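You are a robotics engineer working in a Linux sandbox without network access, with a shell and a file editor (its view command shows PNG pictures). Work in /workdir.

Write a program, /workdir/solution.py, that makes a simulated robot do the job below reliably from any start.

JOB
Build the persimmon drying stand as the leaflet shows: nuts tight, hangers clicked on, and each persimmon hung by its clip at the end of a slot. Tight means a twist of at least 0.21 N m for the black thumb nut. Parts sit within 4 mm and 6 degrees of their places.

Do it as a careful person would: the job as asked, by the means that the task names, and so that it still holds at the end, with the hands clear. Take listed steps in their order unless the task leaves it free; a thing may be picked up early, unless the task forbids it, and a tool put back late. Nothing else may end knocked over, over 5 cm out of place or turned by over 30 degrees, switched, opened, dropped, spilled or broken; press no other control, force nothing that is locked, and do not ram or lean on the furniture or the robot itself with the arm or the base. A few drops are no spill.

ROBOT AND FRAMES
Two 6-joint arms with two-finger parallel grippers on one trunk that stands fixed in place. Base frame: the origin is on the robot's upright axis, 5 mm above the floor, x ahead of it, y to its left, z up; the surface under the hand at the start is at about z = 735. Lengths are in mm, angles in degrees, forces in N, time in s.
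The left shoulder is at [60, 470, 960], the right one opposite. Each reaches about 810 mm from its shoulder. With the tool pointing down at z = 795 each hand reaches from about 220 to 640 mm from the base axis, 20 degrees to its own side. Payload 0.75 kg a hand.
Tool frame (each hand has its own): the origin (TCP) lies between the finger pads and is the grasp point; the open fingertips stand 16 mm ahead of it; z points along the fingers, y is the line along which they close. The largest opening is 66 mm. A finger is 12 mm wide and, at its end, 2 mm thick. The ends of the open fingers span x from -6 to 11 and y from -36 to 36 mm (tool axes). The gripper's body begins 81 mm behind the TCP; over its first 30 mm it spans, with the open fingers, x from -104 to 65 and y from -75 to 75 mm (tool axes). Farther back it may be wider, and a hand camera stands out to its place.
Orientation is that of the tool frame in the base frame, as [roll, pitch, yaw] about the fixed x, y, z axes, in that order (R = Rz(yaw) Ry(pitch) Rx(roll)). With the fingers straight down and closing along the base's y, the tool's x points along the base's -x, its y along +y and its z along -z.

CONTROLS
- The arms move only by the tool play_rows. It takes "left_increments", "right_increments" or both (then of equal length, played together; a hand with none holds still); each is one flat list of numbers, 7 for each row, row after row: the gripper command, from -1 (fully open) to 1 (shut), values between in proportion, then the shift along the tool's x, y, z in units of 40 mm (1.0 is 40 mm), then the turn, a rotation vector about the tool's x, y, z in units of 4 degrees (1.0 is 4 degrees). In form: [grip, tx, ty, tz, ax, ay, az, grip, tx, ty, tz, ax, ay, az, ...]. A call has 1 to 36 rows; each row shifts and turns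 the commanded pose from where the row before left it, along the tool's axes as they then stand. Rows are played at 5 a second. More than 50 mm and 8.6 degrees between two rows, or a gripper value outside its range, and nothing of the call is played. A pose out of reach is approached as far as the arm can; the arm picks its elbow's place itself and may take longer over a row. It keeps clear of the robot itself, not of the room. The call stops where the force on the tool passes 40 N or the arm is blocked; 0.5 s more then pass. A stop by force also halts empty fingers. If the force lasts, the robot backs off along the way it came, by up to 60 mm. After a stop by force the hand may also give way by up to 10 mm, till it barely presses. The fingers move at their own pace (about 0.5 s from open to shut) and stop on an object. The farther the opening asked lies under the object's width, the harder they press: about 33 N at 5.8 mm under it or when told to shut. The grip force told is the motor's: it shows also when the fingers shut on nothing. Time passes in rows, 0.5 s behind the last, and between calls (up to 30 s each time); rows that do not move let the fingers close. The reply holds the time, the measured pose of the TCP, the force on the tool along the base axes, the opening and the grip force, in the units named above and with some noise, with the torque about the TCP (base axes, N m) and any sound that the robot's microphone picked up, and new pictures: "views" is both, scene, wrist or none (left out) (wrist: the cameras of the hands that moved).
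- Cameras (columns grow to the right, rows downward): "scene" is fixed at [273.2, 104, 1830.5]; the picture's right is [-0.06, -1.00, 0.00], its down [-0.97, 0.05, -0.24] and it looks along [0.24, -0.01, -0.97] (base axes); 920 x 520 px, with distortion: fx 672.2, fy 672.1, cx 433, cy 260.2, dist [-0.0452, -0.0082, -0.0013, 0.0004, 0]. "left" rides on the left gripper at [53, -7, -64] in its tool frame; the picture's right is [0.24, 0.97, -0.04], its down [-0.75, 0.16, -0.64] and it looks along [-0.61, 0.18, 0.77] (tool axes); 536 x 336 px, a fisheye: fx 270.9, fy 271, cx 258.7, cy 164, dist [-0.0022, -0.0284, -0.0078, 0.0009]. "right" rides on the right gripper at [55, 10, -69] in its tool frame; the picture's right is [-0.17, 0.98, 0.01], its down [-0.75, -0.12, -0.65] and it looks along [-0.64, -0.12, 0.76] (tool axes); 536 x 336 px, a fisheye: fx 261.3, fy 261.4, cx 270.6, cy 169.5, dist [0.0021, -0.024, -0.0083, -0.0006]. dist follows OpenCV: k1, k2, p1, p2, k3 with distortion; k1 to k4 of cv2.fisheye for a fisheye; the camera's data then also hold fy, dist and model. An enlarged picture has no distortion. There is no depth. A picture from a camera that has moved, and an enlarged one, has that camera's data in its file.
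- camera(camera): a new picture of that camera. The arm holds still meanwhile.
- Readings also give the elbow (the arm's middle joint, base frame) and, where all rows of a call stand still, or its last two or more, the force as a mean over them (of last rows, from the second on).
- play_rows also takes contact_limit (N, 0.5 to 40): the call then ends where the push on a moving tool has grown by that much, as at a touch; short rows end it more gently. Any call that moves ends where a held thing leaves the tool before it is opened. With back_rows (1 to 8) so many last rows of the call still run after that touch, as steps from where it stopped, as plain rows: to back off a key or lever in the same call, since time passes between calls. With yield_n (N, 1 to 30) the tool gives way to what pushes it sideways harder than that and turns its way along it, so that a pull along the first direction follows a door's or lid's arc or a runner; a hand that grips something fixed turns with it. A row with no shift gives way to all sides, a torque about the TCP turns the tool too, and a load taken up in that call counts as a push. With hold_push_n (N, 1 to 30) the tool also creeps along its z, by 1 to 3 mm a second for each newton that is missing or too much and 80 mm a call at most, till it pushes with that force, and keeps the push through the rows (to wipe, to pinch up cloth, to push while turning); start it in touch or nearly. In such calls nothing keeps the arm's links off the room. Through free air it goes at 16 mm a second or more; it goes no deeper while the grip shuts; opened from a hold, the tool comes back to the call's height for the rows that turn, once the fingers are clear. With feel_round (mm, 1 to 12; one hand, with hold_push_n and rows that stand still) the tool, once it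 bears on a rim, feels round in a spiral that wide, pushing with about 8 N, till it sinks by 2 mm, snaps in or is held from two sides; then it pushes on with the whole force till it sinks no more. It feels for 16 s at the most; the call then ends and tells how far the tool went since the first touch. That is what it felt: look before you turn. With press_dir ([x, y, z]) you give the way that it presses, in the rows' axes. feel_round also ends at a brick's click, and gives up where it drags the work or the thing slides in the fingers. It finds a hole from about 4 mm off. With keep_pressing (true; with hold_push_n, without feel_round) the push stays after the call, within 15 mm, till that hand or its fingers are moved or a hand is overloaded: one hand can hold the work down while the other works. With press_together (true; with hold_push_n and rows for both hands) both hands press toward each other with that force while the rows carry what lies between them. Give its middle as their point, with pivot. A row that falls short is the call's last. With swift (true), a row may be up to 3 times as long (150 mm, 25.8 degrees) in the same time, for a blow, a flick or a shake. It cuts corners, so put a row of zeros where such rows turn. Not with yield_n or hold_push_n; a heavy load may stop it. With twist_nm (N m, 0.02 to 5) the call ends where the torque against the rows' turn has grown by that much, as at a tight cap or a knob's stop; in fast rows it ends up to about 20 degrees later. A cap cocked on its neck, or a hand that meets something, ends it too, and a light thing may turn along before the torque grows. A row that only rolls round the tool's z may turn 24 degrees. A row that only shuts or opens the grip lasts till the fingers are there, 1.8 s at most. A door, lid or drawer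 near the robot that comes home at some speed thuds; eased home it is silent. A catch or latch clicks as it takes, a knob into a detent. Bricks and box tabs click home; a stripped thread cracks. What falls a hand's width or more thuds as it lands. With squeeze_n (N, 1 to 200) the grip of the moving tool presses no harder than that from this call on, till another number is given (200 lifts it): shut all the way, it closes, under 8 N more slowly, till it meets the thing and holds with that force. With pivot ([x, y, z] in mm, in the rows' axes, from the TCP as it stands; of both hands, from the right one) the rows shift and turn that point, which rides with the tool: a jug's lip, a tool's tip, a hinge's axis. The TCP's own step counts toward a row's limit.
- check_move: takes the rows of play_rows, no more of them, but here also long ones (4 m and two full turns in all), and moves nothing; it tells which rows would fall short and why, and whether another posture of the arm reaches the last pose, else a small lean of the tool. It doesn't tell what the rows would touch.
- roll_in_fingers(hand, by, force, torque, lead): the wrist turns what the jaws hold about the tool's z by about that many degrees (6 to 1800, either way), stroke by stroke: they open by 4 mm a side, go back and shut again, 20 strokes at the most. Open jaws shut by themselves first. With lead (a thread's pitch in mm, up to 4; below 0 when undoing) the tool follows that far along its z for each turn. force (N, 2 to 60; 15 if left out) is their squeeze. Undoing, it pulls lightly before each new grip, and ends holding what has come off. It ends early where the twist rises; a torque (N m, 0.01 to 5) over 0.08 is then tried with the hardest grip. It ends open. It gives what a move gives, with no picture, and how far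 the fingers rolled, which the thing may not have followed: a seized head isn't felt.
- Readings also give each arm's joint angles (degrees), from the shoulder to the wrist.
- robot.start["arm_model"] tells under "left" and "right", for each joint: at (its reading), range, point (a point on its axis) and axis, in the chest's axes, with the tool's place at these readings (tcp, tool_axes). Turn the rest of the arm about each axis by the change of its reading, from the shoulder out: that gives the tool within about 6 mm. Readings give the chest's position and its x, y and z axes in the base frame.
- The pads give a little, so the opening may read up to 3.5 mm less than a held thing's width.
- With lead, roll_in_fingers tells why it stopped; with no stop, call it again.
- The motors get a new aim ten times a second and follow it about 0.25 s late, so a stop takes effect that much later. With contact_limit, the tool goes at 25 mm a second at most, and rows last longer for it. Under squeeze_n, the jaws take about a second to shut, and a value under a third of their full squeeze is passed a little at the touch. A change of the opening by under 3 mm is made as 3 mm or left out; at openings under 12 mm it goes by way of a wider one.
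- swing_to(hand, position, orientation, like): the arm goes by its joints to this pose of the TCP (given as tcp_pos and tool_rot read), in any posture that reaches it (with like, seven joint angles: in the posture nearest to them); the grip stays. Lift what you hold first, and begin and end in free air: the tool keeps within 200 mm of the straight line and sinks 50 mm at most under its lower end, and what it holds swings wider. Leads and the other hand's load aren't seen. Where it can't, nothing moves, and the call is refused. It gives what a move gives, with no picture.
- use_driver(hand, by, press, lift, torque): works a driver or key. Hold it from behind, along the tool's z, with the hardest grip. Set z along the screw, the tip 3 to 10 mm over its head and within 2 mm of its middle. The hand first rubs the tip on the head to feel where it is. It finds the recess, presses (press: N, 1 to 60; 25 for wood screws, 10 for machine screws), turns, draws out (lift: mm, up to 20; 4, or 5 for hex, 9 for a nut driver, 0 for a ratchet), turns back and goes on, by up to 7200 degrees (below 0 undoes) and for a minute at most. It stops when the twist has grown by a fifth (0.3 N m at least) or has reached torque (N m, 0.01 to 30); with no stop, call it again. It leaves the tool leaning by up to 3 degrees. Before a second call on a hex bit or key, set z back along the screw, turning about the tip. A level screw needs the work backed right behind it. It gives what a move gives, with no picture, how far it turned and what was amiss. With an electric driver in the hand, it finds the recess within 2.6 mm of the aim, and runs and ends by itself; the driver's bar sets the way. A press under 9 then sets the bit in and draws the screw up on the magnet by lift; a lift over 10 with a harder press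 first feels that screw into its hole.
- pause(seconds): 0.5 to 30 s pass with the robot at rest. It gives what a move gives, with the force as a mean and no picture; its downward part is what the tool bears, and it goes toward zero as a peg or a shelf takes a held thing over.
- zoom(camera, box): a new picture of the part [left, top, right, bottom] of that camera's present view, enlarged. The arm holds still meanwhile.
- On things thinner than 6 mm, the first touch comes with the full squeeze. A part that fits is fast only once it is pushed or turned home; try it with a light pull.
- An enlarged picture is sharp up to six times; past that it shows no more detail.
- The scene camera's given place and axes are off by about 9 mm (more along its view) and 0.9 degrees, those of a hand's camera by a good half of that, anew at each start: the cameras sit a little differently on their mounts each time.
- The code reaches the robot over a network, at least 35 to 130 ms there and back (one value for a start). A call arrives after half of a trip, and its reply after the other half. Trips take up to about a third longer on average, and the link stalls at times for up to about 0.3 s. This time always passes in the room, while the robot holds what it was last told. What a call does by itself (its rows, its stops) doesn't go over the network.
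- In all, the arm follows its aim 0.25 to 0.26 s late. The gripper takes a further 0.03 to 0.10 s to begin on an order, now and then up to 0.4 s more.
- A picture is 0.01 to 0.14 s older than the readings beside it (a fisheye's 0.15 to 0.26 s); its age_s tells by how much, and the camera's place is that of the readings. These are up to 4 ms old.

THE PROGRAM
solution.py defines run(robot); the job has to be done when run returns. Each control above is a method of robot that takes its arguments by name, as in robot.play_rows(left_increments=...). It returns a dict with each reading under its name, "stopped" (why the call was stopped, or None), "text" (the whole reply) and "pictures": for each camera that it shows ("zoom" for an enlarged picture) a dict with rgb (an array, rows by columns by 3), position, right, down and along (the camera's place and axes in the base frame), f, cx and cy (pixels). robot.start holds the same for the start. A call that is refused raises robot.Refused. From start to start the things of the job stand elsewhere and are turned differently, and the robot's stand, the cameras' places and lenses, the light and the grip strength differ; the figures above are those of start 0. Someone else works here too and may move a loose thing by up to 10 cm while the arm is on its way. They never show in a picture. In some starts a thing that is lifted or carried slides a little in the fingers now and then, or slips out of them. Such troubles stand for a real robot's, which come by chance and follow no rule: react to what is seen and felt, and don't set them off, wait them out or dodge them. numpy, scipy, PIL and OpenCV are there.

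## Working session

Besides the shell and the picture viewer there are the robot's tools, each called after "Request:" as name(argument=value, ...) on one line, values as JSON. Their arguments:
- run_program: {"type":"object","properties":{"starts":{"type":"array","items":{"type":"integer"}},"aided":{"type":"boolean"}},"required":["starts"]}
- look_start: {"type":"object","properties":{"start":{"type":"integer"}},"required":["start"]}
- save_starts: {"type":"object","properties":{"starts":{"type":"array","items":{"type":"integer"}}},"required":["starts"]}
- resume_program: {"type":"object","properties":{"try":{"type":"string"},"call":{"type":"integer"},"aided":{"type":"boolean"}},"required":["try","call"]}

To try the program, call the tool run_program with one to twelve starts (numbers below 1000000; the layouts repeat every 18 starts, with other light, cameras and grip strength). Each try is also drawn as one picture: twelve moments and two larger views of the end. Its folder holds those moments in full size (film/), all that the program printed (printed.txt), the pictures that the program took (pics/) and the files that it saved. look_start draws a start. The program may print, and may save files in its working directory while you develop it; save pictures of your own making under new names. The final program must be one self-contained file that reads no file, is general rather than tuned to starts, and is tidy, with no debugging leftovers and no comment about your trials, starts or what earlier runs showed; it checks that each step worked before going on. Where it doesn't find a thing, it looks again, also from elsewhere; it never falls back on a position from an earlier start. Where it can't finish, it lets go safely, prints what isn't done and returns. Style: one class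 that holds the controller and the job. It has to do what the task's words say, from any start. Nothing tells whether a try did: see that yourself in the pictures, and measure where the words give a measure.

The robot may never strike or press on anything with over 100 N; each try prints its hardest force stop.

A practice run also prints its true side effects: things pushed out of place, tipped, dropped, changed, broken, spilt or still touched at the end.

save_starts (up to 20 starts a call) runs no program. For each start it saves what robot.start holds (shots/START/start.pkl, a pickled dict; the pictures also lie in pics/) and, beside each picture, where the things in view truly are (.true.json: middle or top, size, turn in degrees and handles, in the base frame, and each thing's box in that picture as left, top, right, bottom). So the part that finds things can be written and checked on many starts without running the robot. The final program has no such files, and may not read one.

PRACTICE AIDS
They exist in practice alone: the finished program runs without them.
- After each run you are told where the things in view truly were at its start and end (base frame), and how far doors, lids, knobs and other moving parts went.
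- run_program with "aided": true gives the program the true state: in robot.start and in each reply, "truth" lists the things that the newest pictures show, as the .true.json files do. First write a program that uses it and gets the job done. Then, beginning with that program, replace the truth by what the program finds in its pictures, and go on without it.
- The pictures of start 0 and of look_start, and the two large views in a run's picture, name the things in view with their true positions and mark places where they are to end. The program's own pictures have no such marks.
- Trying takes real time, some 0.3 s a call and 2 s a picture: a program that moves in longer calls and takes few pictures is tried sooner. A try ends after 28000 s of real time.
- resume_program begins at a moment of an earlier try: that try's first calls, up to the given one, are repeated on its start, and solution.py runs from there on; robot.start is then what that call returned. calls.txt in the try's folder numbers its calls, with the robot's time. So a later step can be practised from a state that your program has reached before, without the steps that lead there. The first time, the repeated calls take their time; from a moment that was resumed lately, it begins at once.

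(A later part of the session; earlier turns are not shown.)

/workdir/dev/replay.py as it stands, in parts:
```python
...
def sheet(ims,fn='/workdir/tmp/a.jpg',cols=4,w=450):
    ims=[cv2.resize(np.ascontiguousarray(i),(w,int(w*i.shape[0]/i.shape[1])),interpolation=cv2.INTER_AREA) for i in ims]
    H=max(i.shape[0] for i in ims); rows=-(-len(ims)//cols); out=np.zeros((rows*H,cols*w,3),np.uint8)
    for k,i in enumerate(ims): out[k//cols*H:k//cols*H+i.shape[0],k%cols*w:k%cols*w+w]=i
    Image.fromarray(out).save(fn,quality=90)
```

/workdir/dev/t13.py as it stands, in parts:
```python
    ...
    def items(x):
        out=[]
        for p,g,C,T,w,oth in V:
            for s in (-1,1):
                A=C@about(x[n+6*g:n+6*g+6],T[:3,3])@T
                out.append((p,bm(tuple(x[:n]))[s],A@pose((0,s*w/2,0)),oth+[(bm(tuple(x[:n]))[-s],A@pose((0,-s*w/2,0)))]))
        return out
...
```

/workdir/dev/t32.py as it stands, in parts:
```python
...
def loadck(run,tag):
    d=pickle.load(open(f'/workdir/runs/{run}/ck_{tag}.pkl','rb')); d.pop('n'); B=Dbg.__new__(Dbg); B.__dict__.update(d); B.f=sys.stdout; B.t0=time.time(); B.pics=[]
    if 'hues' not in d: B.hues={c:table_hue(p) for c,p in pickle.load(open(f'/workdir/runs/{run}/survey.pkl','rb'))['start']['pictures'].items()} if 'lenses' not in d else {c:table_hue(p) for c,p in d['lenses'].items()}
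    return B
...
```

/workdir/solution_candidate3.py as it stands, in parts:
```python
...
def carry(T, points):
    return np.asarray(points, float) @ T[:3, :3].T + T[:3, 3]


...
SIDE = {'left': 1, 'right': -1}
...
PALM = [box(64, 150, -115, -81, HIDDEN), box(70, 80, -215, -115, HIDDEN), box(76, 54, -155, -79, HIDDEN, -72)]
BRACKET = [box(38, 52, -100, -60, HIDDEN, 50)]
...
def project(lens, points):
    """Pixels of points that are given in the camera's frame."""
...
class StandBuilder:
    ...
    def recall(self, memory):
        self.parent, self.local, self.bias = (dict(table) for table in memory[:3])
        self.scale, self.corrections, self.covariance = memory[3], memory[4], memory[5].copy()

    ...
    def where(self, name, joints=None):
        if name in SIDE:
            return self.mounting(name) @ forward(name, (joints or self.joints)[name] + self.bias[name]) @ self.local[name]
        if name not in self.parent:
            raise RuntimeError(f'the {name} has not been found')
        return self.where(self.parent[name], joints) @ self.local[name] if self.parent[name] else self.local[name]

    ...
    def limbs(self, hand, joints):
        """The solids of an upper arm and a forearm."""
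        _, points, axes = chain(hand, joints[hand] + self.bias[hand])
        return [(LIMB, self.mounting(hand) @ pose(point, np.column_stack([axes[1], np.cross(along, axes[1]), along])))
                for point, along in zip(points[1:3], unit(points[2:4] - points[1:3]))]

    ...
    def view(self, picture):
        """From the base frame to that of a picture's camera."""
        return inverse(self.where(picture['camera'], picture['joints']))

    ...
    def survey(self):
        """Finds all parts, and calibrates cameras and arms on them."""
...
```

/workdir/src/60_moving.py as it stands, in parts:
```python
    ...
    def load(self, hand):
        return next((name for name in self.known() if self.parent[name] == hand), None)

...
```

```bash
cd /workdir && cat src/20_shapes.py src/30_vision.py
```

```text
# --------------------------------------------------------------------------------------------------- shapes

AIR, PALE, BROWN, ORANGE, GREEN, BLACK, HOLE, WHITE, STEEL, FINGER, HIDDEN = range(11)


def solid(corners, material):
    """A convex body: its corners, face planes, and edges with the normals of their two faces."""
    corners = np.asarray(corners, float)
    hull = ConvexHull(corners)
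    planes, edges, normals = hull.equations, [], []
    for i, neighbours in enumerate(hull.neighbors):
        for k, j in enumerate(neighbours):
            if i < j and planes[i, :3] @ planes[j, :3] < 0.9995:
                edges.append(np.delete(hull.simplices[i], k))
                normals.append(planes[[i, j], :3])
    middle = (corners.min(0) + corners.max(0)) / 2
    return dict(corners=corners, triangles=corners[hull.simplices], planes=np.unique(planes.round(5), axis=0),
                edges=np.array(edges), normals=np.array(normals), material=material, middle=middle,
                radius=np.linalg.norm(corners - middle, axis=1).max())


def box(length, width, low, high, material, x=0.0, y=0.0):
    return solid(list(product((x - length / 2, x + length / 2), (y - width / 2, y + width / 2), (low, high))), material)


def lathe(rings, sides, material, x=0.0):
    """A body through regular polygons, given as (height, radius)."""
    angles = (np.arange(sides) + 0.5) * 2 * np.pi / sides
    return solid([(x + r * np.cos(a), r * np.sin(a), z) for z, r in rings for a in angles], material)


def skin(solids, spacing):
    """Points all over some bodies."""
    points = []
    for a, b, c in np.concatenate([s['triangles'] for s in solids]):
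        n = int(max(np.linalg.norm([b - a, c - a, c - b], axis=1)) / spacing) + 1
        points += [a + (i * (b - a) + j * (c - a)) / n for i in range(n + 1) for j in range(n + 1 - i)]
    points = np.array(points)
    thinned = points[np.unique(np.round(points / spacing), axis=0, return_index=True)[1]]
    return np.concatenate([thinned] + [s['corners'] for s in solids])


# The kit at its nominal size; the filter finds the common scale.
SPAN, PITCH = 135.0, 72.0
SOLE_TOP, THROAT, TENON, POST_TOP, STUD = 26.0, 24.9, 21.3, 104.0, 31.2
BEAM_TOP, NOTCH_FLOOR, NOTCH = 22.0, 17.0, 30.0
PLATE_LOW, PLATE_TOP, SLOT_END, HANGER_END = 15.1, 19.1, 46.5, 72.4
STEM, PERCH, HEAD_LOW, HEAD_TOP = 2.5, 64.2, 66.0, 76.0
LANDS = [-155] + [k * PITCH + s * NOTCH / 2 for k in (-1, 0, 1) for s in (-1, 1)] + [155]
PRONG = [(SLOT_END, 3.1, PLATE_TOP), (62.5, 3.1, PLATE_TOP), (HANGER_END, 7.1, PLATE_LOW + 1),
         (HANGER_END, 14, PLATE_LOW + 1), (62.5, 14, PLATE_TOP), (SLOT_END, 14, PLATE_TOP)]
LEG = [(17.9, 0), (17.9, PLATE_LOW), (14.4, PLATE_LOW), (14.4, 3), (16.5, 0)]
STUD_TOP, STAND_TOP = POST_TOP + STUD, SOLE_TOP + POST_TOP + BEAM_TOP
SHAPES = {
    'sole': [box(330, 160, 0, THROAT, BROWN), box(247.2, 22.8, THROAT, SOLE_TOP, BROWN)]
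    + [box(330, 68.6, THROAT, SOLE_TOP, BROWN, 0, s * 45.7) for s in (-1, 1)]
    + [box(18.6, 22.8, THROAT, SOLE_TOP, BROWN, s * 155.7) for s in (-1, 1)]
    + [box(20.7, 20.7, THROAT - 1, THROAT + 0.001, HOLE, s * SPAN) for s in (-1, 1)],
    'block': [box(120, 70, 0, 26, BROWN)],
    'post': [box(26, 26, 0, POST_TOP, PALE), lathe([(-TENON, 11.6), (1.8 - TENON, 14.1), (0, 14.1)], 4, PALE),
             lathe([(POST_TOP, 3.7), (STUD_TOP - 3, 3.9), (STUD_TOP, 1.8)], 16, STEEL)],
    'beam': [box(310, 28, 0, NOTCH_FLOOR, PALE)]
    + [box(b - a, 28, NOTCH_FLOOR, BEAM_TOP, PALE, (a + b) / 2) for a, b in zip(LANDS[::2], LANDS[1::2])]
    + [lathe([(BEAM_TOP - 1, 4.6), (BEAM_TOP + 0.001, 4.6)], 16, HOLE, s * SPAN) for s in (-1, 1)],
    'nut': [lathe([(4, 15.05), (16, 15.05)], 10, BLACK), lathe([(15, 4.4), (16.001, 4.4)], 16, HOLE),
            lathe([(0, 9), (4, 9)], 16, STEEL)],
    'hanger': [box(2 * SLOT_END, 28, PLATE_LOW, PLATE_TOP, GREEN), box(26.2, 16.2, PLATE_TOP, 32.2, GREEN)]
    + [solid([(s * x, y, z) for x, z in LEG for y in (-14, 14)], GREEN) for s in (-1, 1)]
    + [solid([(s * x, t * y, z) for x, y, top in PRONG for z in (PLATE_LOW, top)], GREEN)
       for s, t in product((-1, 1), repeat=2)],
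    'persimmon': [lathe([(0, 11.6), (6.3, 22.8), (17.6, 27.3), (31, 27.5), (43.8, 23.1), (49.5, 10)], 28, ORANGE),
                  lathe([(45, 21), (48, 21), (51, 4)], 8, HIDDEN),
                  lathe([(50, STEM), (HEAD_LOW, STEM)], 12, WHITE),
                  lathe([(HEAD_LOW, 7.42), (HEAD_TOP - 1, 7.42), (HEAD_TOP + 0.3, 6.2)], 20, WHITE)],
}

TIP = 16.0
# Cross-sections of a finger in the tool's frame: z, and the ranges of x and of y outward from half the opening.
SECTIONS = [(TIP, (-1.5, 8.5), (-0.1, 1.5)), (-18, (-14.3, 15), (3.4, 16.7)), (-33, (-21, 35), (5, 25)),
            (-46, (-21, 35), (6, 26)), (-85, (-18, 22), (8, 28))]
FINGERS = {s: [solid([(x, s * y, z) for z, xs, ys in sections for x in xs for y in ys], material)
               for sections, material in ((SECTIONS[:2], FINGER), (SECTIONS[1:], HIDDEN))] for s in (-1, 1)}
PALM = [box(64, 150, -115, -81, HIDDEN), box(70, 80, -215, -115, HIDDEN), box(76, 54, -155, -79, HIDDEN, -72)]
BRACKET = [box(38, 52, -100, -60, HIDDEN, 50)]
PLINTH = ([box(376, 1400, 600, 841, HIDDEN)], np.eye(4))
BACKDROP = ([box(400, 1400, 600, 1050, HIDDEN, 980)], np.eye(4))  # where the leaflet stands
LIMB = [box(85, 85, 0, 303, HIDDEN)]
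FINGER_SKIN = {s: skin(finger, 6) for s, finger in FINGERS.items()}
PALM_SKIN = skin(PALM + BRACKET, 14)
BACK_OFF = pose(-50 * UP)
PALM_WAKE = skin([solid([*s['corners'], *carry(BACK_OFF, s['corners'])], HIDDEN) for s in PALM + BRACKET], 14)
HAND_CORNERS = np.concatenate([s['corners'] for s in PALM + BRACKET + FINGERS[1]])
SKINS = {kind: skin(solids, 8) for kind, solids in SHAPES.items()}


def hull_of(opening):
    """Points all over a hand."""
    return np.concatenate([PALM_SKIN, *(points + s * opening / 2 * Y for s, points in FINGER_SKIN.items())])


def distance(bodies, points, far=60.0):
    """How near the points come to (solids, placement) pairs; below zero if one is inside."""
    least = far
    for solids, T in bodies:
        inner, scale = carry(np.linalg.inv(T), points), np.linalg.norm(T[:3, 0])
        for s in solids:
            near = inner[((inner - s['middle'])**2).sum(1) < (s['radius'] + max(least, 0))**2]
            if len(near):
                least = min(least, scale * (near @ s['planes'][:, :3].T + s['planes'][:, 3]).max(1).min())
    return least


def cast(bodies, rays):
    """First hit of each ray from the origin on (solids, placement) pairs: range, normal and material."""
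    reach, normal, material = np.full(len(rays), 1e6), np.zeros((len(rays), 3)), np.zeros(len(rays), int)
    for solids, T in bodies:
        back = np.linalg.inv(T)
        eye, ways = back[:3, 3], rays @ back[:3, :3].T
        square = (ways * ways).sum(1)
        for s in solids:
            to = s['middle'] - eye
            near = np.flatnonzero(to @ to - (ways @ to)**2 / square < s['radius']**2)
            if not len(near):
                continue
            slope = ways[near] @ s['planes'][:, :3].T
            slope[np.abs(slope) < 1e-9] = 1e-9
            t = -(s['planes'][:, :3] @ eye + s['planes'][:, 3]) / slope
            enter = np.where(slope < 0, t, -1e9)
            face, first = enter.argmax(1), enter.max(1)
            hit = (first < np.where(slope > 0, t, 1e9).min(1)) & (first > 0) & (first < reach[near])
            reach[near[hit]], material[near[hit]] = first[hit], s['material']
            normal[near[hit]] = unit(s['planes'][face[hit], :3] @ T[:3, :3].T)
    return reach, normal, material


# ------------------------------------------------------------------------------------------------- pictures

def camera_pose(picture):
    u, _, vt = np.linalg.svd(np.column_stack([picture['right'], picture['down'], picture['along']]))
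    return pose(picture['position'], u @ vt)


def project(lens, points):
    """Pixels of points that are given in the camera's frame."""
    x, y, z = np.moveaxis(np.asarray(points, float), -1, 0)
    if lens.get('model') == 'fisheye':
        r = np.maximum(np.hypot(x, y), 1e-9)
        t = np.minimum(np.arctan2(r, z), 1.45)
        k = t * np.polyval([*lens['dist'][::-1], 1], t * t) / r
    else:
        k = 1 / np.maximum(z, 1.0)
        if lens.get('model') == 'radial':
            r2 = np.minimum((x * x + y * y) * k * k, 1.5)
            k = k * (1 + lens['dist'][0] * r2 + lens['dist'][1] * r2 * r2)
    return np.stack([lens['cx'] + lens['f'] * k * x, lens['cy'] + lens.get('fy', lens['f']) * k * y], -1)


def in_view(lens, points, border=3):
    pixels, size = project(lens, points), np.array(lens['rgb'].shape[1::-1])
    return (points[..., 2] > 15) & (pixels > border).all(-1) & (pixels < size - 1 - border).all(-1)


def colours_at(picture, pixels, blur):
    """The picture's colours at an array of rows of pixels, blurred over about that many pixels."""
    level = 2**int(np.clip(np.round(np.log2(blur)), 0, 3))
    blurred, stride = picture.setdefault('blurred', {}), max(level // 2, 1)
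    if level not in blurred:
        blurred[level] = cv2.GaussianBlur(picture['rgb'], (0, 0), 0.7 * level)[::stride, ::stride].copy()
    where = (pixels / stride).astype(np.float32)
    return cv2.remap(blurred[level], where, None, cv2.INTER_LINEAR, borderMode=cv2.BORDER_REPLICATE).astype(np.float32)


def hue_of(colours):
    """By what share green outweighs red, and blue."""
    r, g, b = np.moveaxis(colours, -1, 0)
    return np.array([g - r, g - b]) / (r + g + b + 12)


def likeness(picture, colours, material):
    """How much colours look like a material, and not like the table."""
    over_red, over_blue = hue_of(colours)
    top = np.maximum(np.maximum(colours[..., 0], colours[..., 1]), colours[..., 2])
    light = top / picture['light']
    if material in (PALE, BROWN, ORANGE):
        return ramp(over_blue - over_red + 0.05 * (material == PALE), 0.04, 0.11) * ramp(over_red, 0.055, 0.015)
    if material == GREEN:
        return ramp(over_red, 0.06, 0.14) * ramp(over_blue - max(picture['table'][1], 0.02), 0.03, 0.11)
    if material == BLACK:
        grey = np.clip(0.8 * abs(picture['table'][0]), 0.01, 0.07)
        glossy = ramp(np.abs(over_red), grey, 0.6 * grey) * ramp(np.abs(over_blue), 0.08, 0.05) * ramp(light, 1.15, 0.95)
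        return np.maximum(ramp(light, 0.62, 0.38) * ramp(np.abs(over_red), 0.3, 0.15), 0.9 * glossy)
    if material in (HOLE, FINGER):
        return ramp(light, 1.1, 0.5)
    if material == WHITE:
        return ramp(colours.min(-1) / (top + 1), 0.55, 0.75) * ramp(light, 0.2, 0.6)
    return np.ones_like(top)


def fitness(picture, before, after, sides):
    """How well the colours on the two sides of edges (a row for each edge) go with the materials expected there."""
    out = np.ones(before.shape[:-1])
    for pair in np.unique(sides, axis=0):
        rows = (sides == pair).all(1)
        for (colours, own), (beyond, opposite) in permutations(zip((before[rows], after[rows]), pair)):
            if own == GREEN:  # its sheen may be no greener than the table
                over_red, over_blue = hue_of(colours)
                sheen = ramp(over_red, 0.02, 0.06) * ramp(over_blue, -0.01, 0.03)
                out[rows] *= 0.1 + 0.9 * np.maximum(likeness(picture, colours, own), 0.7 * sheen)
            elif own != AIR:
                out[rows] *= 0.1 + 0.9 * likeness(picture, colours, own)
            elif opposite == GREEN:  # shadows on a greenish table are green too, but less so
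                as_green = ramp(hue_of(beyond)[1] - hue_of(colours)[1], 0.12, 0.04)
                out[rows] *= 1 - 0.55 * as_green * likeness(picture, colours, opposite)
            elif opposite not in (STEEL, WHITE):
                out[rows] *= 1 - 0.55 * likeness(picture, colours, opposite)
    return out


def contrast(before, after):
    step = ((after - before)**2).sum(-1) / ((before + after).sum(-1) * 2 / 3 + 16)
    return step / (step + 0.36)


def outline(picture, solids, T, scenery=None, spacing=3.0, most=300):
    """Marks on a body's visible edges: the point, its pixel, the way across the edge and the materials on both sides."""
    eye, ends = np.linalg.inv(T)[:3, 3], []
    for s in solids:
        pairs = s['corners'][s['edges']]
        front = np.einsum('efk,ek->ef', s['normals'], eye - pairs[:, 0]) > 0
        sharp = (s['normals'][:, 0] * s['normals'][:, 1]).sum(1) < 0.6
        ends.append(pairs[(front[:, 0] != front[:, 1]) | (front.all(1) & sharp)])
    ends = np.concatenate(ends)
    seen = project(picture, carry(T, ends))
    count = np.clip(np.linalg.norm(seen[:, 1] - seen[:, 0], axis=1) / spacing, 1, 150).astype(int)
    edge = np.repeat(np.arange(len(ends)), count)
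    way = ends[edge, 1] - ends[edge, 0]
    points = ends[edge, 0] + np.concatenate([(np.arange(n) + 0.5) / n for n in count])[:, None] * way
    keep = some_of(np.flatnonzero(in_view(picture, carry(T, points))), 3 * most)
    there, ahead = carry(T, points[keep]), carry(T, points[keep] + 0.1 * unit(way[keep]))
    pixels = project(picture, there)
    across = unit(project(picture, ahead) - pixels)[:, ::-1] * [1, -1]
    beside = np.concatenate([pixels - 0.1 * across, pixels + 0.1 * across]) - [picture['cx'], picture['cy']]
    hits = cast(scenery or [(solids, T)], unit(np.column_stack([beside, np.full(len(beside), picture['f'])])))
    reach, normal, material = (a.reshape(2, len(there), *a.shape[1:]) for a in hits)
    if solids[0]['material'] == FINGER:
        material[material < FINGER] = AIR
    elif solids[0]['material'] != BLACK:
        material[(material == HIDDEN) & (reach > reach.min(0) + 3)] = AIR
    visible = (np.abs(reach.min(0) - np.linalg.norm(there, axis=1)) < 1) & (material != HIDDEN).all(0)
    visible &= ~((material == FINGER).any(0) & (material == BLACK).any(0))
    differs = (material[0] != material[1]) | (np.abs(reach[0] - reach[1]) > 2) | ((normal[0] * normal[1]).sum(1) < 0.8)
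    keep = some_of(np.flatnonzero(visible & differs), most)
    return dict(points=there[keep], pixels=pixels[keep], across=across[keep], sides=material[:, keep].T)


def some_of(items, most):
    return items[np.linspace(0, len(items) - 1, min(most, len(items))).astype(int)]


def edges_near(picture, marks, span):
    """For each mark the five likeliest edges within a span of pixels across it: their offsets and strengths."""
    coarse = max(1.0, span / 14)
    offsets = coarse * np.arange(-span / coarse - 3.5, span / coarse + 3.6, 0.5)
    at = marks['pixels'][:, None] + offsets[:, None] * marks['across'][:, None]
    along = coarse * marks['across'][:, None, ::-1] * [1, -1]
    line = sum(colours_at(picture, at + k * along, coarse) for k in (-1.2, 0, 1.2)) / 3
    step = np.linalg.norm(line[:, 8:-4] - line[:, 4:-8], axis=2)
    left, middle, right = step[:, :-2], step[:, 1:-1], step[:, 2:]
    peak = (middle >= left) & (middle > right)
    where = offsets[7:-7] + peak * coarse * 0.25 * (left - right) / np.minimum(left - 2 * middle + right, -1e-6)
    strength = peak * contrast(line[:, 5:-9], line[:, 9:-5])
    strength *= fitness(picture, line[:, 2:-12], line[:, 12:-2], marks['sides'])
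    best = np.argsort(-strength, axis=1)[:, :5]
    return np.take_along_axis(where, best, 1), np.take_along_axis(strength, best, 1)


def match_edges(slopes, where, strength, weight, wide, narrow, starts):
    """Finds the state, with a unit normal prior, that moves the marks onto edges.

    The tolerance of each mark shrinks from wide to narrow. Gives the best state that any of the starts leads to,
    its information matrix and how well each mark is met.
    """
    states, trust = starts, weight * np.minimum(1, 2 * strength.max(1))
    for t in np.linspace(0, 1.2, 11):
        sigma = wide * (narrow / wide)**min(t, 1)
        share = strength * np.exp(-0.5 * ((where - (states @ slopes.T)[..., None]) / sigma[:, None])**2)
        total = share.sum(2)
        pull = slopes.T * (trust * total / (total + 0.15) / sigma**2)[:, None]
        information = pull @ slopes + np.eye(slopes.shape[1])
        states = np.linalg.solve(information, pull @ ((share * where).sum(2) / (total + 1e-9))[..., None])[..., 0]
    met = (strength * np.exp(-0.5 * ((where - (states @ slopes.T)[..., None]) / (1.7 * narrow[:, None]))**2)).max(2)
    best = np.argmax(met @ weight / weight.sum() - 0.004 * (states**2).sum(1))
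    return states[best], information[best], met[best]
```

```bash
cd /workdir && tools/cl 065_start1008 370 460; echo; tools/cl 065_start1008 1100 1180;  echo; tools/cl 065_start1008 1483 1610
```

```text
2.3 z410 z411 1.2 0.8 0.8 S376 S377 3.4 1.4 2.2 z420 z421 z422 4.7 z424 z425 z426 z427 z428 z429 z430 1.8 6.3 z433 2.6 3.0 z437 2.0 6.2 z440 3.8 4.7 z443 8.9 3.9 z446 4.0 3.3 z449 3.2 3.1 z453 11.0 3.8 z456 25.0 3.5 z460 11.1 3.2 z463 9.9 10.2 z466 26.6 10.2 z470 15.3 8.2 6.6 z474 2.5 0.7 0.8 1.4 2.6 z481 z482 z483 1.5 3.2 z486 2.7 0.8 1.8 2.7 z491 5.8 4.8 1.3 3.5 z496 2.1 z498 z499 1.2 0.9 0.7 0.8 0.8

0.8 0.8 1.4 2.6 z1161 z1162 z1163 S1107 S1108 3.7 4.1 z1168 z1169 z1170 z1171 z1172 z1173 z1174 1.9 5.7 z1177 2.1 2.2 z1180 1.8 2.8 z1183 1.4 3.7 z1186 9.6 6.2 z1189 2.3 4.0 z1192 1.3 3.3 z1195 11.3 4.3 z1198 2.4 6.6 z1201 30.2 4.7 z1205 1.4 2.9 z1208 17.7 3.6 z1211 1.3 3.3 z1214 11.8 4.7 z1217 1.5 4.2 z1220 16.2 3.8 z1223 15.5 3.6 z1226 7.3 5.1 z1230 1.4 6.8 z1233 1.4 2.7 z1236 S1178 S1179 3.9

S1483 3.4 S1485 3.3 3.7 5.3 z1555 z1556 z1557 z1558 z1559 z1560 z1561 1.3 6.1 z1565 2.4 3.1 z1568 2.4 3.1 z1571 1.6 3.0 z1574 1.6 3.8 z1577 12.3 3.0 z1580 2.3 3.5 z1583 1.4 3.1 z1586 12.6 2.8 z1589 2.5 6.1 z1592 31.2 4.7 z1595 1.6 5.5 z1598 20.1 3.3 z1601 1.3 6.2 z1604 13.6 4.1 z1608 1.6 4.4 z1611 18.4 2.8 z1614 15.0 2.9 z1617 6.8 4.1 z1620 1.4 3.0 z1623 1.4 3.1 z1626 S1559 S1560 3.9 5.2 z1631 z1632 z1633 z1634 z1635 z1636 z1637 1.3 4.3 z1640 17.2 4.2 z1643 2.6 0.7 0.8 2.8 1.4 2.6 S1582 3.3 S1584 3.9 z1654 z1655 z1656 z1657 z1658 z1659 z1660 1.9 4.3 z1663 15.3 8.1 1.9 z1667 z1668 z1669 2.8 0.8 3.0 1.4 2.6 S1607 3.4 S1609 8.0
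```

```bash
cd /workdir && tools/ps 065_start1008 112 113 114 424 425 426 427 433 437 440 443 446 449 453 456 460 463 466 470 474
```

```text
(no output)
```

View /workdir/tmp/a.jpg

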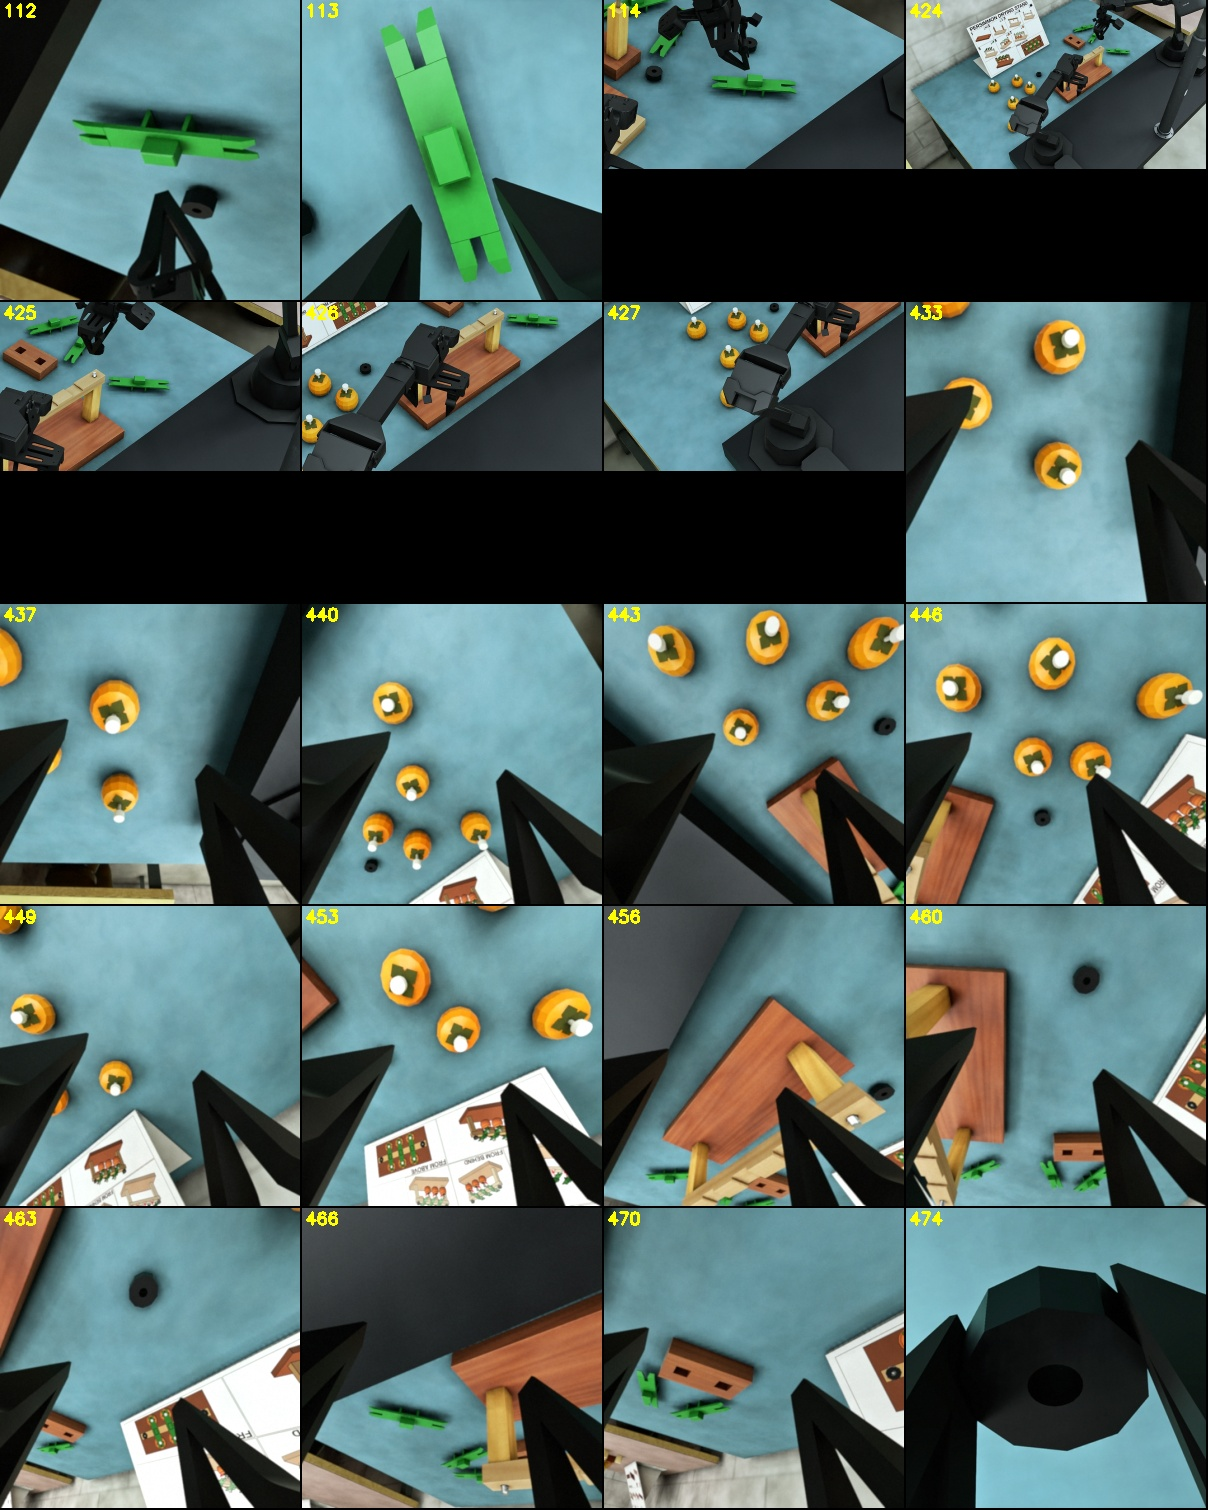

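```bash
cd /workdir && tools/ps 065_start1008 1631 1634 1640 1643 1663 1667 1668 1669; ls runs/065_start1008/pics | head -8; cat runs/065_start1008/pics/433_zoom.json
```

```text
000_left.json
000_left.png
000_right.json
000_right.png
000_scene.json
000_scene.png
007_zoom.json
007_zoom.png
{"position": [400.9, 402.6, 1082.8], "right": [-0.992, 0.0054, 0.1261], "down": [0.0287, 0.9825, 0.1841], "along": [-0.1229, 0.1863, -0.9748], "f": 465.3, "cx": 210.6, "cy": 257.4, "age_s": 0.256}
```

View /workdir/tmp/a.jpg

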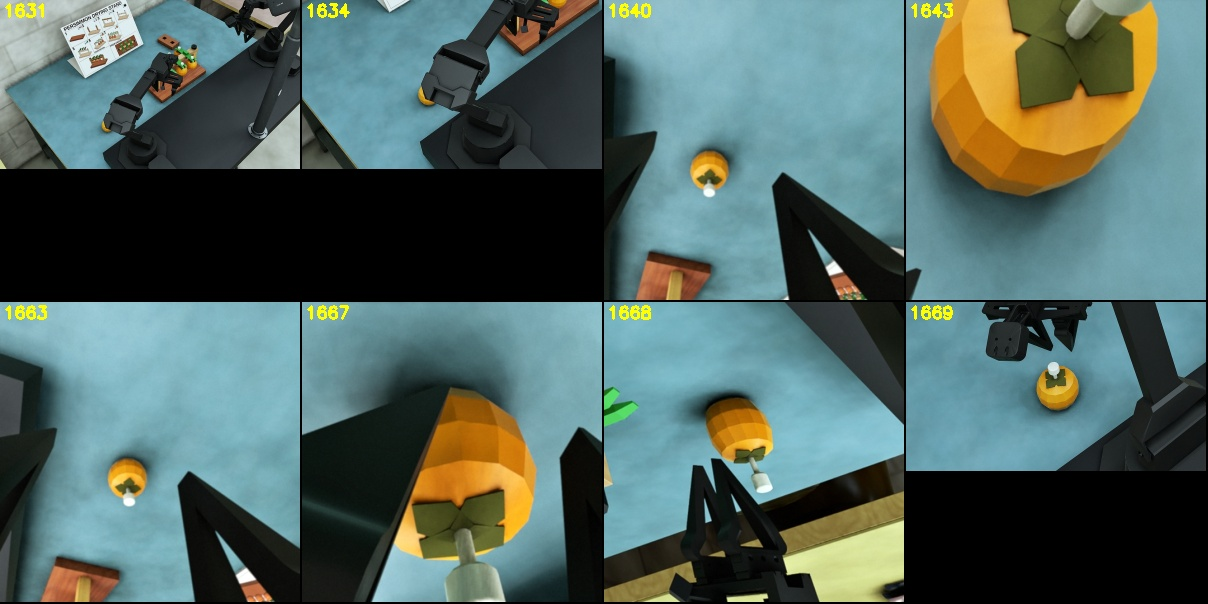

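```bash
cd /workdir && cat dev/dbg.py; ls tools dev; ls runs/*/se_*.pkl | wc -l; nproc; free -g | head -2
```

```text
"""Development wrapper: logging, truth comparison, overlays."""
import os
os.environ['OMP_NUM_THREADS']='1'; os.environ['OPENBLAS_NUM_THREADS']='1'
import glob, pickle, time, types, sys
from PIL import Image
core = types.ModuleType('core'); SRC=''.join(open(f).read() for f in sorted(glob.glob(''+os.environ.get("S","/workdir/src")+'/*.py')))
import linecache; linecache.cache['core.py']=(len(SRC),None,SRC.splitlines(True),'core.py')
exec(compile(SRC,'core.py','exec'),core.__dict__); sys.modules['core']=core
from core import *
np.set_printoptions(precision=2, suppress=True, linewidth=220)
def truth_things(tr):
    out=[]
    for t in tr or []:
        k=t['name'].split()[-1]
        if k in COUNT: out.append((k,np.array(t['centre']),t['yaw']+(90 if k in('hanger','block') else 0),t['tilt']))
    return out
class Dbg(StandBuilder):
    draw=False; keep=False
    def __init__(self, robot, out='log.txt'):
        self.f=open(out,'w') if out else sys.stdout; self.pics=[]; self.t0=time.time(); self.count=0; self.truth=robot.start.get('truth'); self.quiet=0
        super().__init__(robot)
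    def log(self,*a): print(f"[{time.time()-self.t0:4.0f} {self.reply['clock']:5.0f}]",*[round(float(x),2) if isinstance(x,(float,np.floating)) else x for x in a],file=self.f,flush=True)
    def overlay(self,p,names=None,fn=None,hands=False):
        im=p['rgb'].copy(); view=inverse(self.where(p['camera'],p['joints']))
        for n in names or self.known():
            m=outline(p,SHAPES[kind_of(n)],view@self.sized(self.where(n,p['joints'])),self.scenery(p),most=500,spacing=5)
            for u,v in np.round(m['pixels']).astype(int): im[v,u]=(255,0,255)
        if hands:
            for solids,T in self.scenery(p)[len(self.known()):]:
                for s in solids:
                    for e in s['edges']:
                        P=carry(T,np.linspace(*s['corners'][e],20)); P=P[P[:,2]>5]
                        if len(P)>1: cv2.polylines(im,[np.round(project(p,P)).astype(np.int32)],False,(255,255,0))
        if p['camera']!='scene camera': im=im[::-1,::-1]
        if fn: Image.fromarray(im).save(fn)
        return im
    def compare(self,names=None):
        th=truth_things(self.truth); out=[]
        for n in names or self.parts:
            if n not in self.parent: out.append((n,None)); continue
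            k=kind_of(n); S=SKINS[k]; c=self.point(n,(S.min(0)+S.max(0))/2); T=self.where(n)
            c2=[t for t in th if t[0]==k]
            if not c2: continue
            t=min(c2,key=lambda t:np.linalg.norm(t[1]-c))
            out.append((n,np.r_[c-t[1],wrap(yaw_of(T)-t[2],PERIOD[k]) if k!='persimmon' else 0,tilt_of(T)-t[3]]))
        return out
    def snap(self,*a,**k):
        r=super().snap(*a,**k)
        for p in r:
            p['id']=self.count; self.count+=1
            if self.keep: self.pics.append(p)
        return r
    def fit(self,names,pictures,*a,**k):
        q=super().fit(names,pictures,*a,**k)
        if not self.quiet: print(f"{names[0] if len(names)==1 else len(names)}@{','.join(str(p['id'])+p['camera'][0] for p in pictures) if len(pictures)<5 else 'all'}:{q:.2f}",end=' ',file=self.f)
        return q
    def search(self,names,pictures,*a,**k):
        t=time.time(); r=super().search(names,pictures,*a,**k)
        if not self.quiet: self.log('search',names[0],r,time.time()-t)
        return r
    def save(self,fn='data.pkl'):
        pickle.dump(dict(start=self.robot.start,pics=[{k:v for k,v in p.items() if k!='blurred'} for p in self.pics],memory=self.remember()),open(fn,'wb'))
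dev:
__pycache__
allsv.sh
arm0.py
dbg.py
dims.py
drive.py
fitdev.py
fo_all.py
geo.py
kin.py
lg.py
lk.py
plot.py
qs.py
replay.py
sab.py
sab2.py
se.py
se_all.py
ses.py
sv.py
t1.py
t10.py
t11.py
t12.py
t13.py
t14.py
t15.py
t16.py
t17.py
t18.py
t19.py
t2.py
t20.py
t21.py
t22.py
t23.py
t24.py
t25.py
t26.py
t27.py
t28.py
t29.py
t3.py
t30.py
t31.py
t32.py
t33.py
t34.py
t35.py
t4.py
t5.py
t6.py
t60.py
t61.py
t62.py
t63.py
t64.py
t65.py
t66.py
t67.py
t68.py
t7.py
t70.py
t71.py
t72.py
t73.py
t74.py
t75.py
t76.py
t77.py
t78.py
t79.py
t8.py
t80.py
t81.py
t82.py
t83.py
t84.py
t85.py
t86.py
t87.py
t88.py
t89.py
t9.py
t90.py
t91.py
t92.py
t93.py
t94.py
t95.py
vis.py
wrap_full.py
wrap_plain.py
wrap_res.py
wrap_sab.py
wrap_tow.py

tools:
cl
ed.py
last
lg
mont.py
ov
ps
qual
sum
tr
win
1008
2
               total        used        free      shared  buff/cache   available
Mem:               3           0           3           0           0           3
```

```bash
cd /workdir && cat dev/se.py dev/se_all.py dev/replay.py; cat tools/ov; python3 - <<'EOF'
import glob,json
seen={}
for d in sorted(glob.glob('/workdir/runs/0[56]*_start*')):
    s=int(d.split('start')[-1])%18
    try: j=json.load(open(d+'/pics/000_scene.json'))
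    except Exception as e: continue
    seen.setdefault(s,[]).append((d.split('/')[-1],j['position'],bool(glob.glob(d+'/survey.pkl'))))
for s in sorted(seen): print(s,seen[s][-1][1],[n for n,_,ok in seen[s] if ok][-2:])
EOF
```

```text
"""se.py run id : replay a logged search"""
from t32 import *
def again(run,i,show=True):
    tag=sorted(glob.glob(f'/workdir/runs/{run}/ck_*.pkl'))[0].split('ck_')[-1][:-4]
    C=loadck(run,tag); mem,names,P,a=pickle.load(open(f'/workdir/runs/{run}/se_{int(i):03d}.pkl','rb')); C.recall(mem); hued(C,P); C.quiet=1
    print(names,a[0].ravel(),len(a[1]),[p['camera'][0] for p in P]); fit=C.fit
    def f2(n,p,*x,**k):
        b=C.where(n[0]); q=fit(n,p,least=.2); e=C.where(n[0])
        if show: print(f'  {rr(b[:3,3],0)} y{yaw_of(b):.0f} t{tilt_of(b):.0f} -> {q:.2f} {rr(e[:3,3],0)} y{yaw_of(e):.0f} t{tilt_of(e):.0f}',C.is_vacant(kind_of(n[0]),e))
        return q if q>=.5 else 0
    C.fit=f2; t=time.time(); r=C.search(names,P,*a,fallen=True); print(r,time.time()-t,*((C.where(names[0])[:3,3],tilt_of(C.where(names[0]))) if r else ())); return C,P
if __name__=='__main__':
    C,P=again(*sys.argv[1:3]); sheet([C.overlay(p) for p in P[:4]],w=390)
from t32 import *
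from multiprocessing import Pool
def one(f):
    run=f.split('/')[-2]
    try:
        tag=sorted(glob.glob(f'/workdir/runs/{run}/ck_*.pkl'))[0].split('ck_')[-1][:-4]
        C=loadck(run,tag); mem,names,P,a=pickle.load(open(f,'rb')); C.recall(mem); hued(C,P); C.quiet=2; C.f=open(os.devnull,'w'); C.gape=GAPE
        fit=C.fit; Q=[]
        def f2(*x,**k): Q.append(fit(*x,**k)); return Q[-1]
        C.fit=f2; t=time.time(); r=C.search(names,P,*a,fallen=True)
        return f"{run} {f[-7:-4]} {names[0]} "+(f"{Q[-1]:.2f} {rr(C.where(names[0])[:3,3],0)} t{tilt_of(C.where(names[0])):.0f}" if r else '-')
    except Exception as e: return f'{run} {f[-7:-4]} ERR {e!r}'[:90]
if __name__=='__main__':
    F=sorted(glob.glob('/workdir/runs/0[45]*/se_*.pkl'))
    S=set(F); near=lambda f,d:any(f[:-7]+'%03d.pkl'%(int(f[-7:-4])+d*k) in S for k in (1,2))
    F=[f for f in F if f.split('/')[-2]>='049' and f[-8]=='_' and not (near(f,1) and near(f,-1))]
    import collections; cnt=collections.Counter(); G=[]
    for f in F:
        cnt[f[:-11]]+=1
        if cnt[f[:-11]]<=8: G.append(f)
    F=G; print(len(F),flush=True)
    with Pool(os.cpu_count()) as p: open(sys.argv[1],'w').write('\n'.join(p.map(one,F,1))+'\n')
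from dbg import *
class Replay(Dbg):
    verbose=True
    def __init__(self, folder):
        self.D=pickle.load(open(folder+'/data.pkl','rb')); self.i=0
        super().__init__(types.SimpleNamespace(start=self.D['start']),None)
    def swing(self,*a,**k): pass
    def grip(self,*a,**k): pass
    def snap(self,camera,*a,**k):
        P=self.D['pics']
        if P[self.i]['camera']!=camera+' camera':
            if camera=='scene': return []
            while P[self.i]['camera']!=camera+' camera': self.i+=1
        p=P[self.i]; p['table']=self.hues[camera]; self.i+=1; self.joints=dict(p['joints']); self.drift(self.joints); self.pics.append(p); return [p]
def sheet(ims,fn='/workdir/tmp/a.jpg',cols=4,w=450):
    ims=[cv2.resize(np.ascontiguousarray(i),(w,int(w*i.shape[0]/i.shape[1])),interpolation=cv2.INTER_AREA) for i in ims]
    H=max(i.shape[0] for i in ims); rows=-(-len(ims)//cols); out=np.zeros((rows*H,cols*w,3),np.uint8)
    for k,i in enumerate(ims): out[k//cols*H:k//cols*H+i.shape[0],k%cols*w:k%cols*w+w]=i
    Image.fromarray(out).save(fn,quality=90)
#!/bin/bash
# ov RUN cols width id...
r=$(ls -d /workdir/runs/$1* | head -1); c=$2; w=$3; shift 3; fs=""; for i in "$@"; do fs="$fs $r/ov_$(printf %03d $i).jpg"; done; python3 /workdir/tools/mont.py /workdir/tmp/a.jpg $c $w $fs
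0 [-493.4, 844.7, 2054.7] ['060_start270', '062_start288']
1 [147.8, -18.2, 2173.0] ['060_start271', '062_start289']
2 [2.7, 1004.0, 1559.5] ['060_start272', '062_start290']
3 [323.9, 794.4, 1710.4] ['060_start273', '062_start291']
4 [246.0, 645.3, 1534.8] ['060_start274', '064_start292']
5 [254.8, -118.8, 1803.3] ['060_start275', '064_start293']
6 [296.8, -169.2, 1800.7] ['061_start276', '064_start294']
7 [273.4, -58.0, 1841.6] ['061_start277', '064_start295']
8 [13.3, -709.6, 1617.7] ['061_start278', '064_start296']
9 [266.1, -697.5, 1458.5] ['061_start279', '064_start297']
10 [114.7, 267.9, 2110.4] ['061_start280', '064_start1000']
11 [188.1, 334.8, 1940.1] ['057_start263', '061_start281']
12 [274.0, 295.6, 1758.0] ['057_start264', '062_start282']
13 [120.4, -95.6, 2153.5] ['057_start265', '062_start283']
14 [371.6, -236.7, 1756.0] ['057_start266', '061_start284']
15 [278.4, 109.9, 1791.8] ['057_start267', '062_start285']
16 [191.7, 1053.6, 1537.0] ['062_start286', '064_start1006']
17 [333.4, -698.4, 1431.3] ['060_start269', '061_start287']
```

```bash
cd /workdir && python3 - <<'EOF'
import glob,json
seen={}
for d in sorted(glob.glob('/workdir/runs/0*_start*')):
    s=int(d.split('start')[-1].split('_')[0])
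    try: j=json.load(open(d+'/pics/000_scene.json'))
    except Exception as e: continue
    if glob.glob(d+'/survey.pkl') or s not in seen: seen[s]=(d.split('/')[-1],[round(v) for v in j['position']],bool(glob.glob(d+'/survey.pkl')))
print(len(seen))
for s,v in sorted(seen.items(),key=lambda kv:kv[1][1][0]):
    if v[1][0]<100 or abs(v[1][1])>600 or v[1][0]>450: print(*v)
EOF
grep -n "def loadck" -A12 dev/*.py | head -30; grep -n "def hued" -A6 dev/*.py | head
```

```text
112
065_start1008 [-493, 845, 2055] False
050_start211 [-319, -1074, 1947] True
036_start7 [-294, 1090, 1914] True
057_start261 [-281, -876, 2095] True
043_start118 [-114, 634, 1833] True
054_start228 [-73, -988, 2112] True
051_start253 [-58, 662, 1890] True
061_start281 [-17, -91, 2274] True
065_start1010 [3, 1004, 1560] False
064_start296 [13, -710, 1618] True
050_start257 [29, -1088, 2140] True
062_start289 [43, 894, 2287] True
053_start244 [50, -1040, 1564] True
050_start240 [54, 94, 2101] True
038_start11 [56, 658, 1833] True
053_start237 [56, -300, 2111] True
061_start279 [76, 32, 2119] True
051_start32 [86, -1077, 2018] True
060_start268 [86, 36, 1918] True
033_start25 [94, 160, 2131] True
035_start4 [98, -342, 2101] True
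060_start271 [98, 216, 2139] True
061_start280 [137, -733, 1402] True
064_start1006 [192, 1054, 1537] True
051_start219 [229, 639, 1806] True
041_start14 [237, -953, 2180] True
065_start1012 [246, 645, 1535] False
034_start2 [250, -740, 1398] True
054_start225 [256, -728, 1440] True
064_start297 [266, -698, 1458] True
053_start213 [270, -1040, 1554] True
051_start243 [271, -754, 1406] True
065_start1011 [324, 794, 1710] False
063_start1007 [333, -698, 1431] False
038_start15 [341, -698, 1450] True
054_start201 [461, 656, 1470] True
057_start263 [462, 556, 1563] True
dev/t32.py:3:def loadck(run,tag):
dev/t32.py-4-    d=pickle.load(open(f'/workdir/runs/{run}/ck_{tag}.pkl','rb')); d.pop('n'); B=Dbg.__new__(Dbg); B.__dict__.update(d); B.f=sys.stdout; B.t0=time.time(); B.pics=[]
dev/t32.py-5-    if 'hues' not in d: B.hues={c:table_hue(p) for c,p in pickle.load(open(f'/workdir/runs/{run}/survey.pkl','rb'))['start']['pictures'].items()} if 'lenses' not in d else {c:table_hue(p) for c,p in d['lenses'].items()}
dev/t32.py-6-    return B
dev/t32.py-7-def hued(B,P):
dev/t32.py-8-    for p in P: p['table']=B.hues[p['camera'].split()[0]]
dev/t32.py-9-if __name__=='__main__':
dev/t32.py-10-    B=loadck('034_start2','end'); ims=[]
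dev/t32.py-11-    for f in sorted(glob.glob('/workdir/runs/034_start2/se_*.pkl')):
dev/t32.py-12-        mem,names,P,a=pickle.load(open(f,'rb')); B.recall(mem); print(f[-10:],a[0].ravel(),[p['camera'][0] for p in P])
dev/t32.py-13-        for p in P[:2]:
dev/t32.py-14-            if p['camera'][0]=='s' and len(ims)>2: continue
dev/t32.py-15-            im=p['rgb'].copy(); s=PLINTH[0][0]
dev/t32.py:7:def hued(B,P):
dev/t32.py-8-    for p in P: p['table']=B.hues[p['camera'].split()[0]]
dev/t32.py-9-if __name__=='__main__':
dev/t32.py-10-    B=loadck('034_start2','end'); ims=[]
dev/t32.py-11-    for f in sorted(glob.glob('/workdir/runs/034_start2/se_*.pkl')):
dev/t32.py-12-        mem,names,P,a=pickle.load(open(f,'rb')); B.recall(mem); print(f[-10:],a[0].ravel(),[p['camera'][0] for p in P])
dev/t32.py-13-        for p in P[:2]:
```

```bash
cd /workdir/dev && cat > t96.py <<'EOF'
from t32 import *
ims=[]
for run in sys.argv[1:]:
    B=loadck(run,'end'); D=pickle.load(open(f'/workdir/runs/{run}/survey.pkl','rb')); B.recall(D['memory']); p=D['pics'][0]
    im=p['rgb'].copy(); view=B.view(p)
    for hand in SIDE:
        for solids,T in B.limbs(hand,p['joints'])+[(PALM+BRACKET,B.where(hand,p['joints']))]:
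            for s in solids:
                P=project(p,carry(view@T,s['corners'])); h=cv2.convexHull(np.round(P).astype(np.int32)); cv2.polylines(im,[h],True,(255,255,0),1)
    ims.append(np.clip(255*(im/255.)**.7,0,255).astype(np.uint8))
sheet(ims,cols=2,w=760)
EOF
python3 t96.py 050_start211 057_start261 043_start118 064_start296 2>&1 | tail -3
```

```text
(no output)
```

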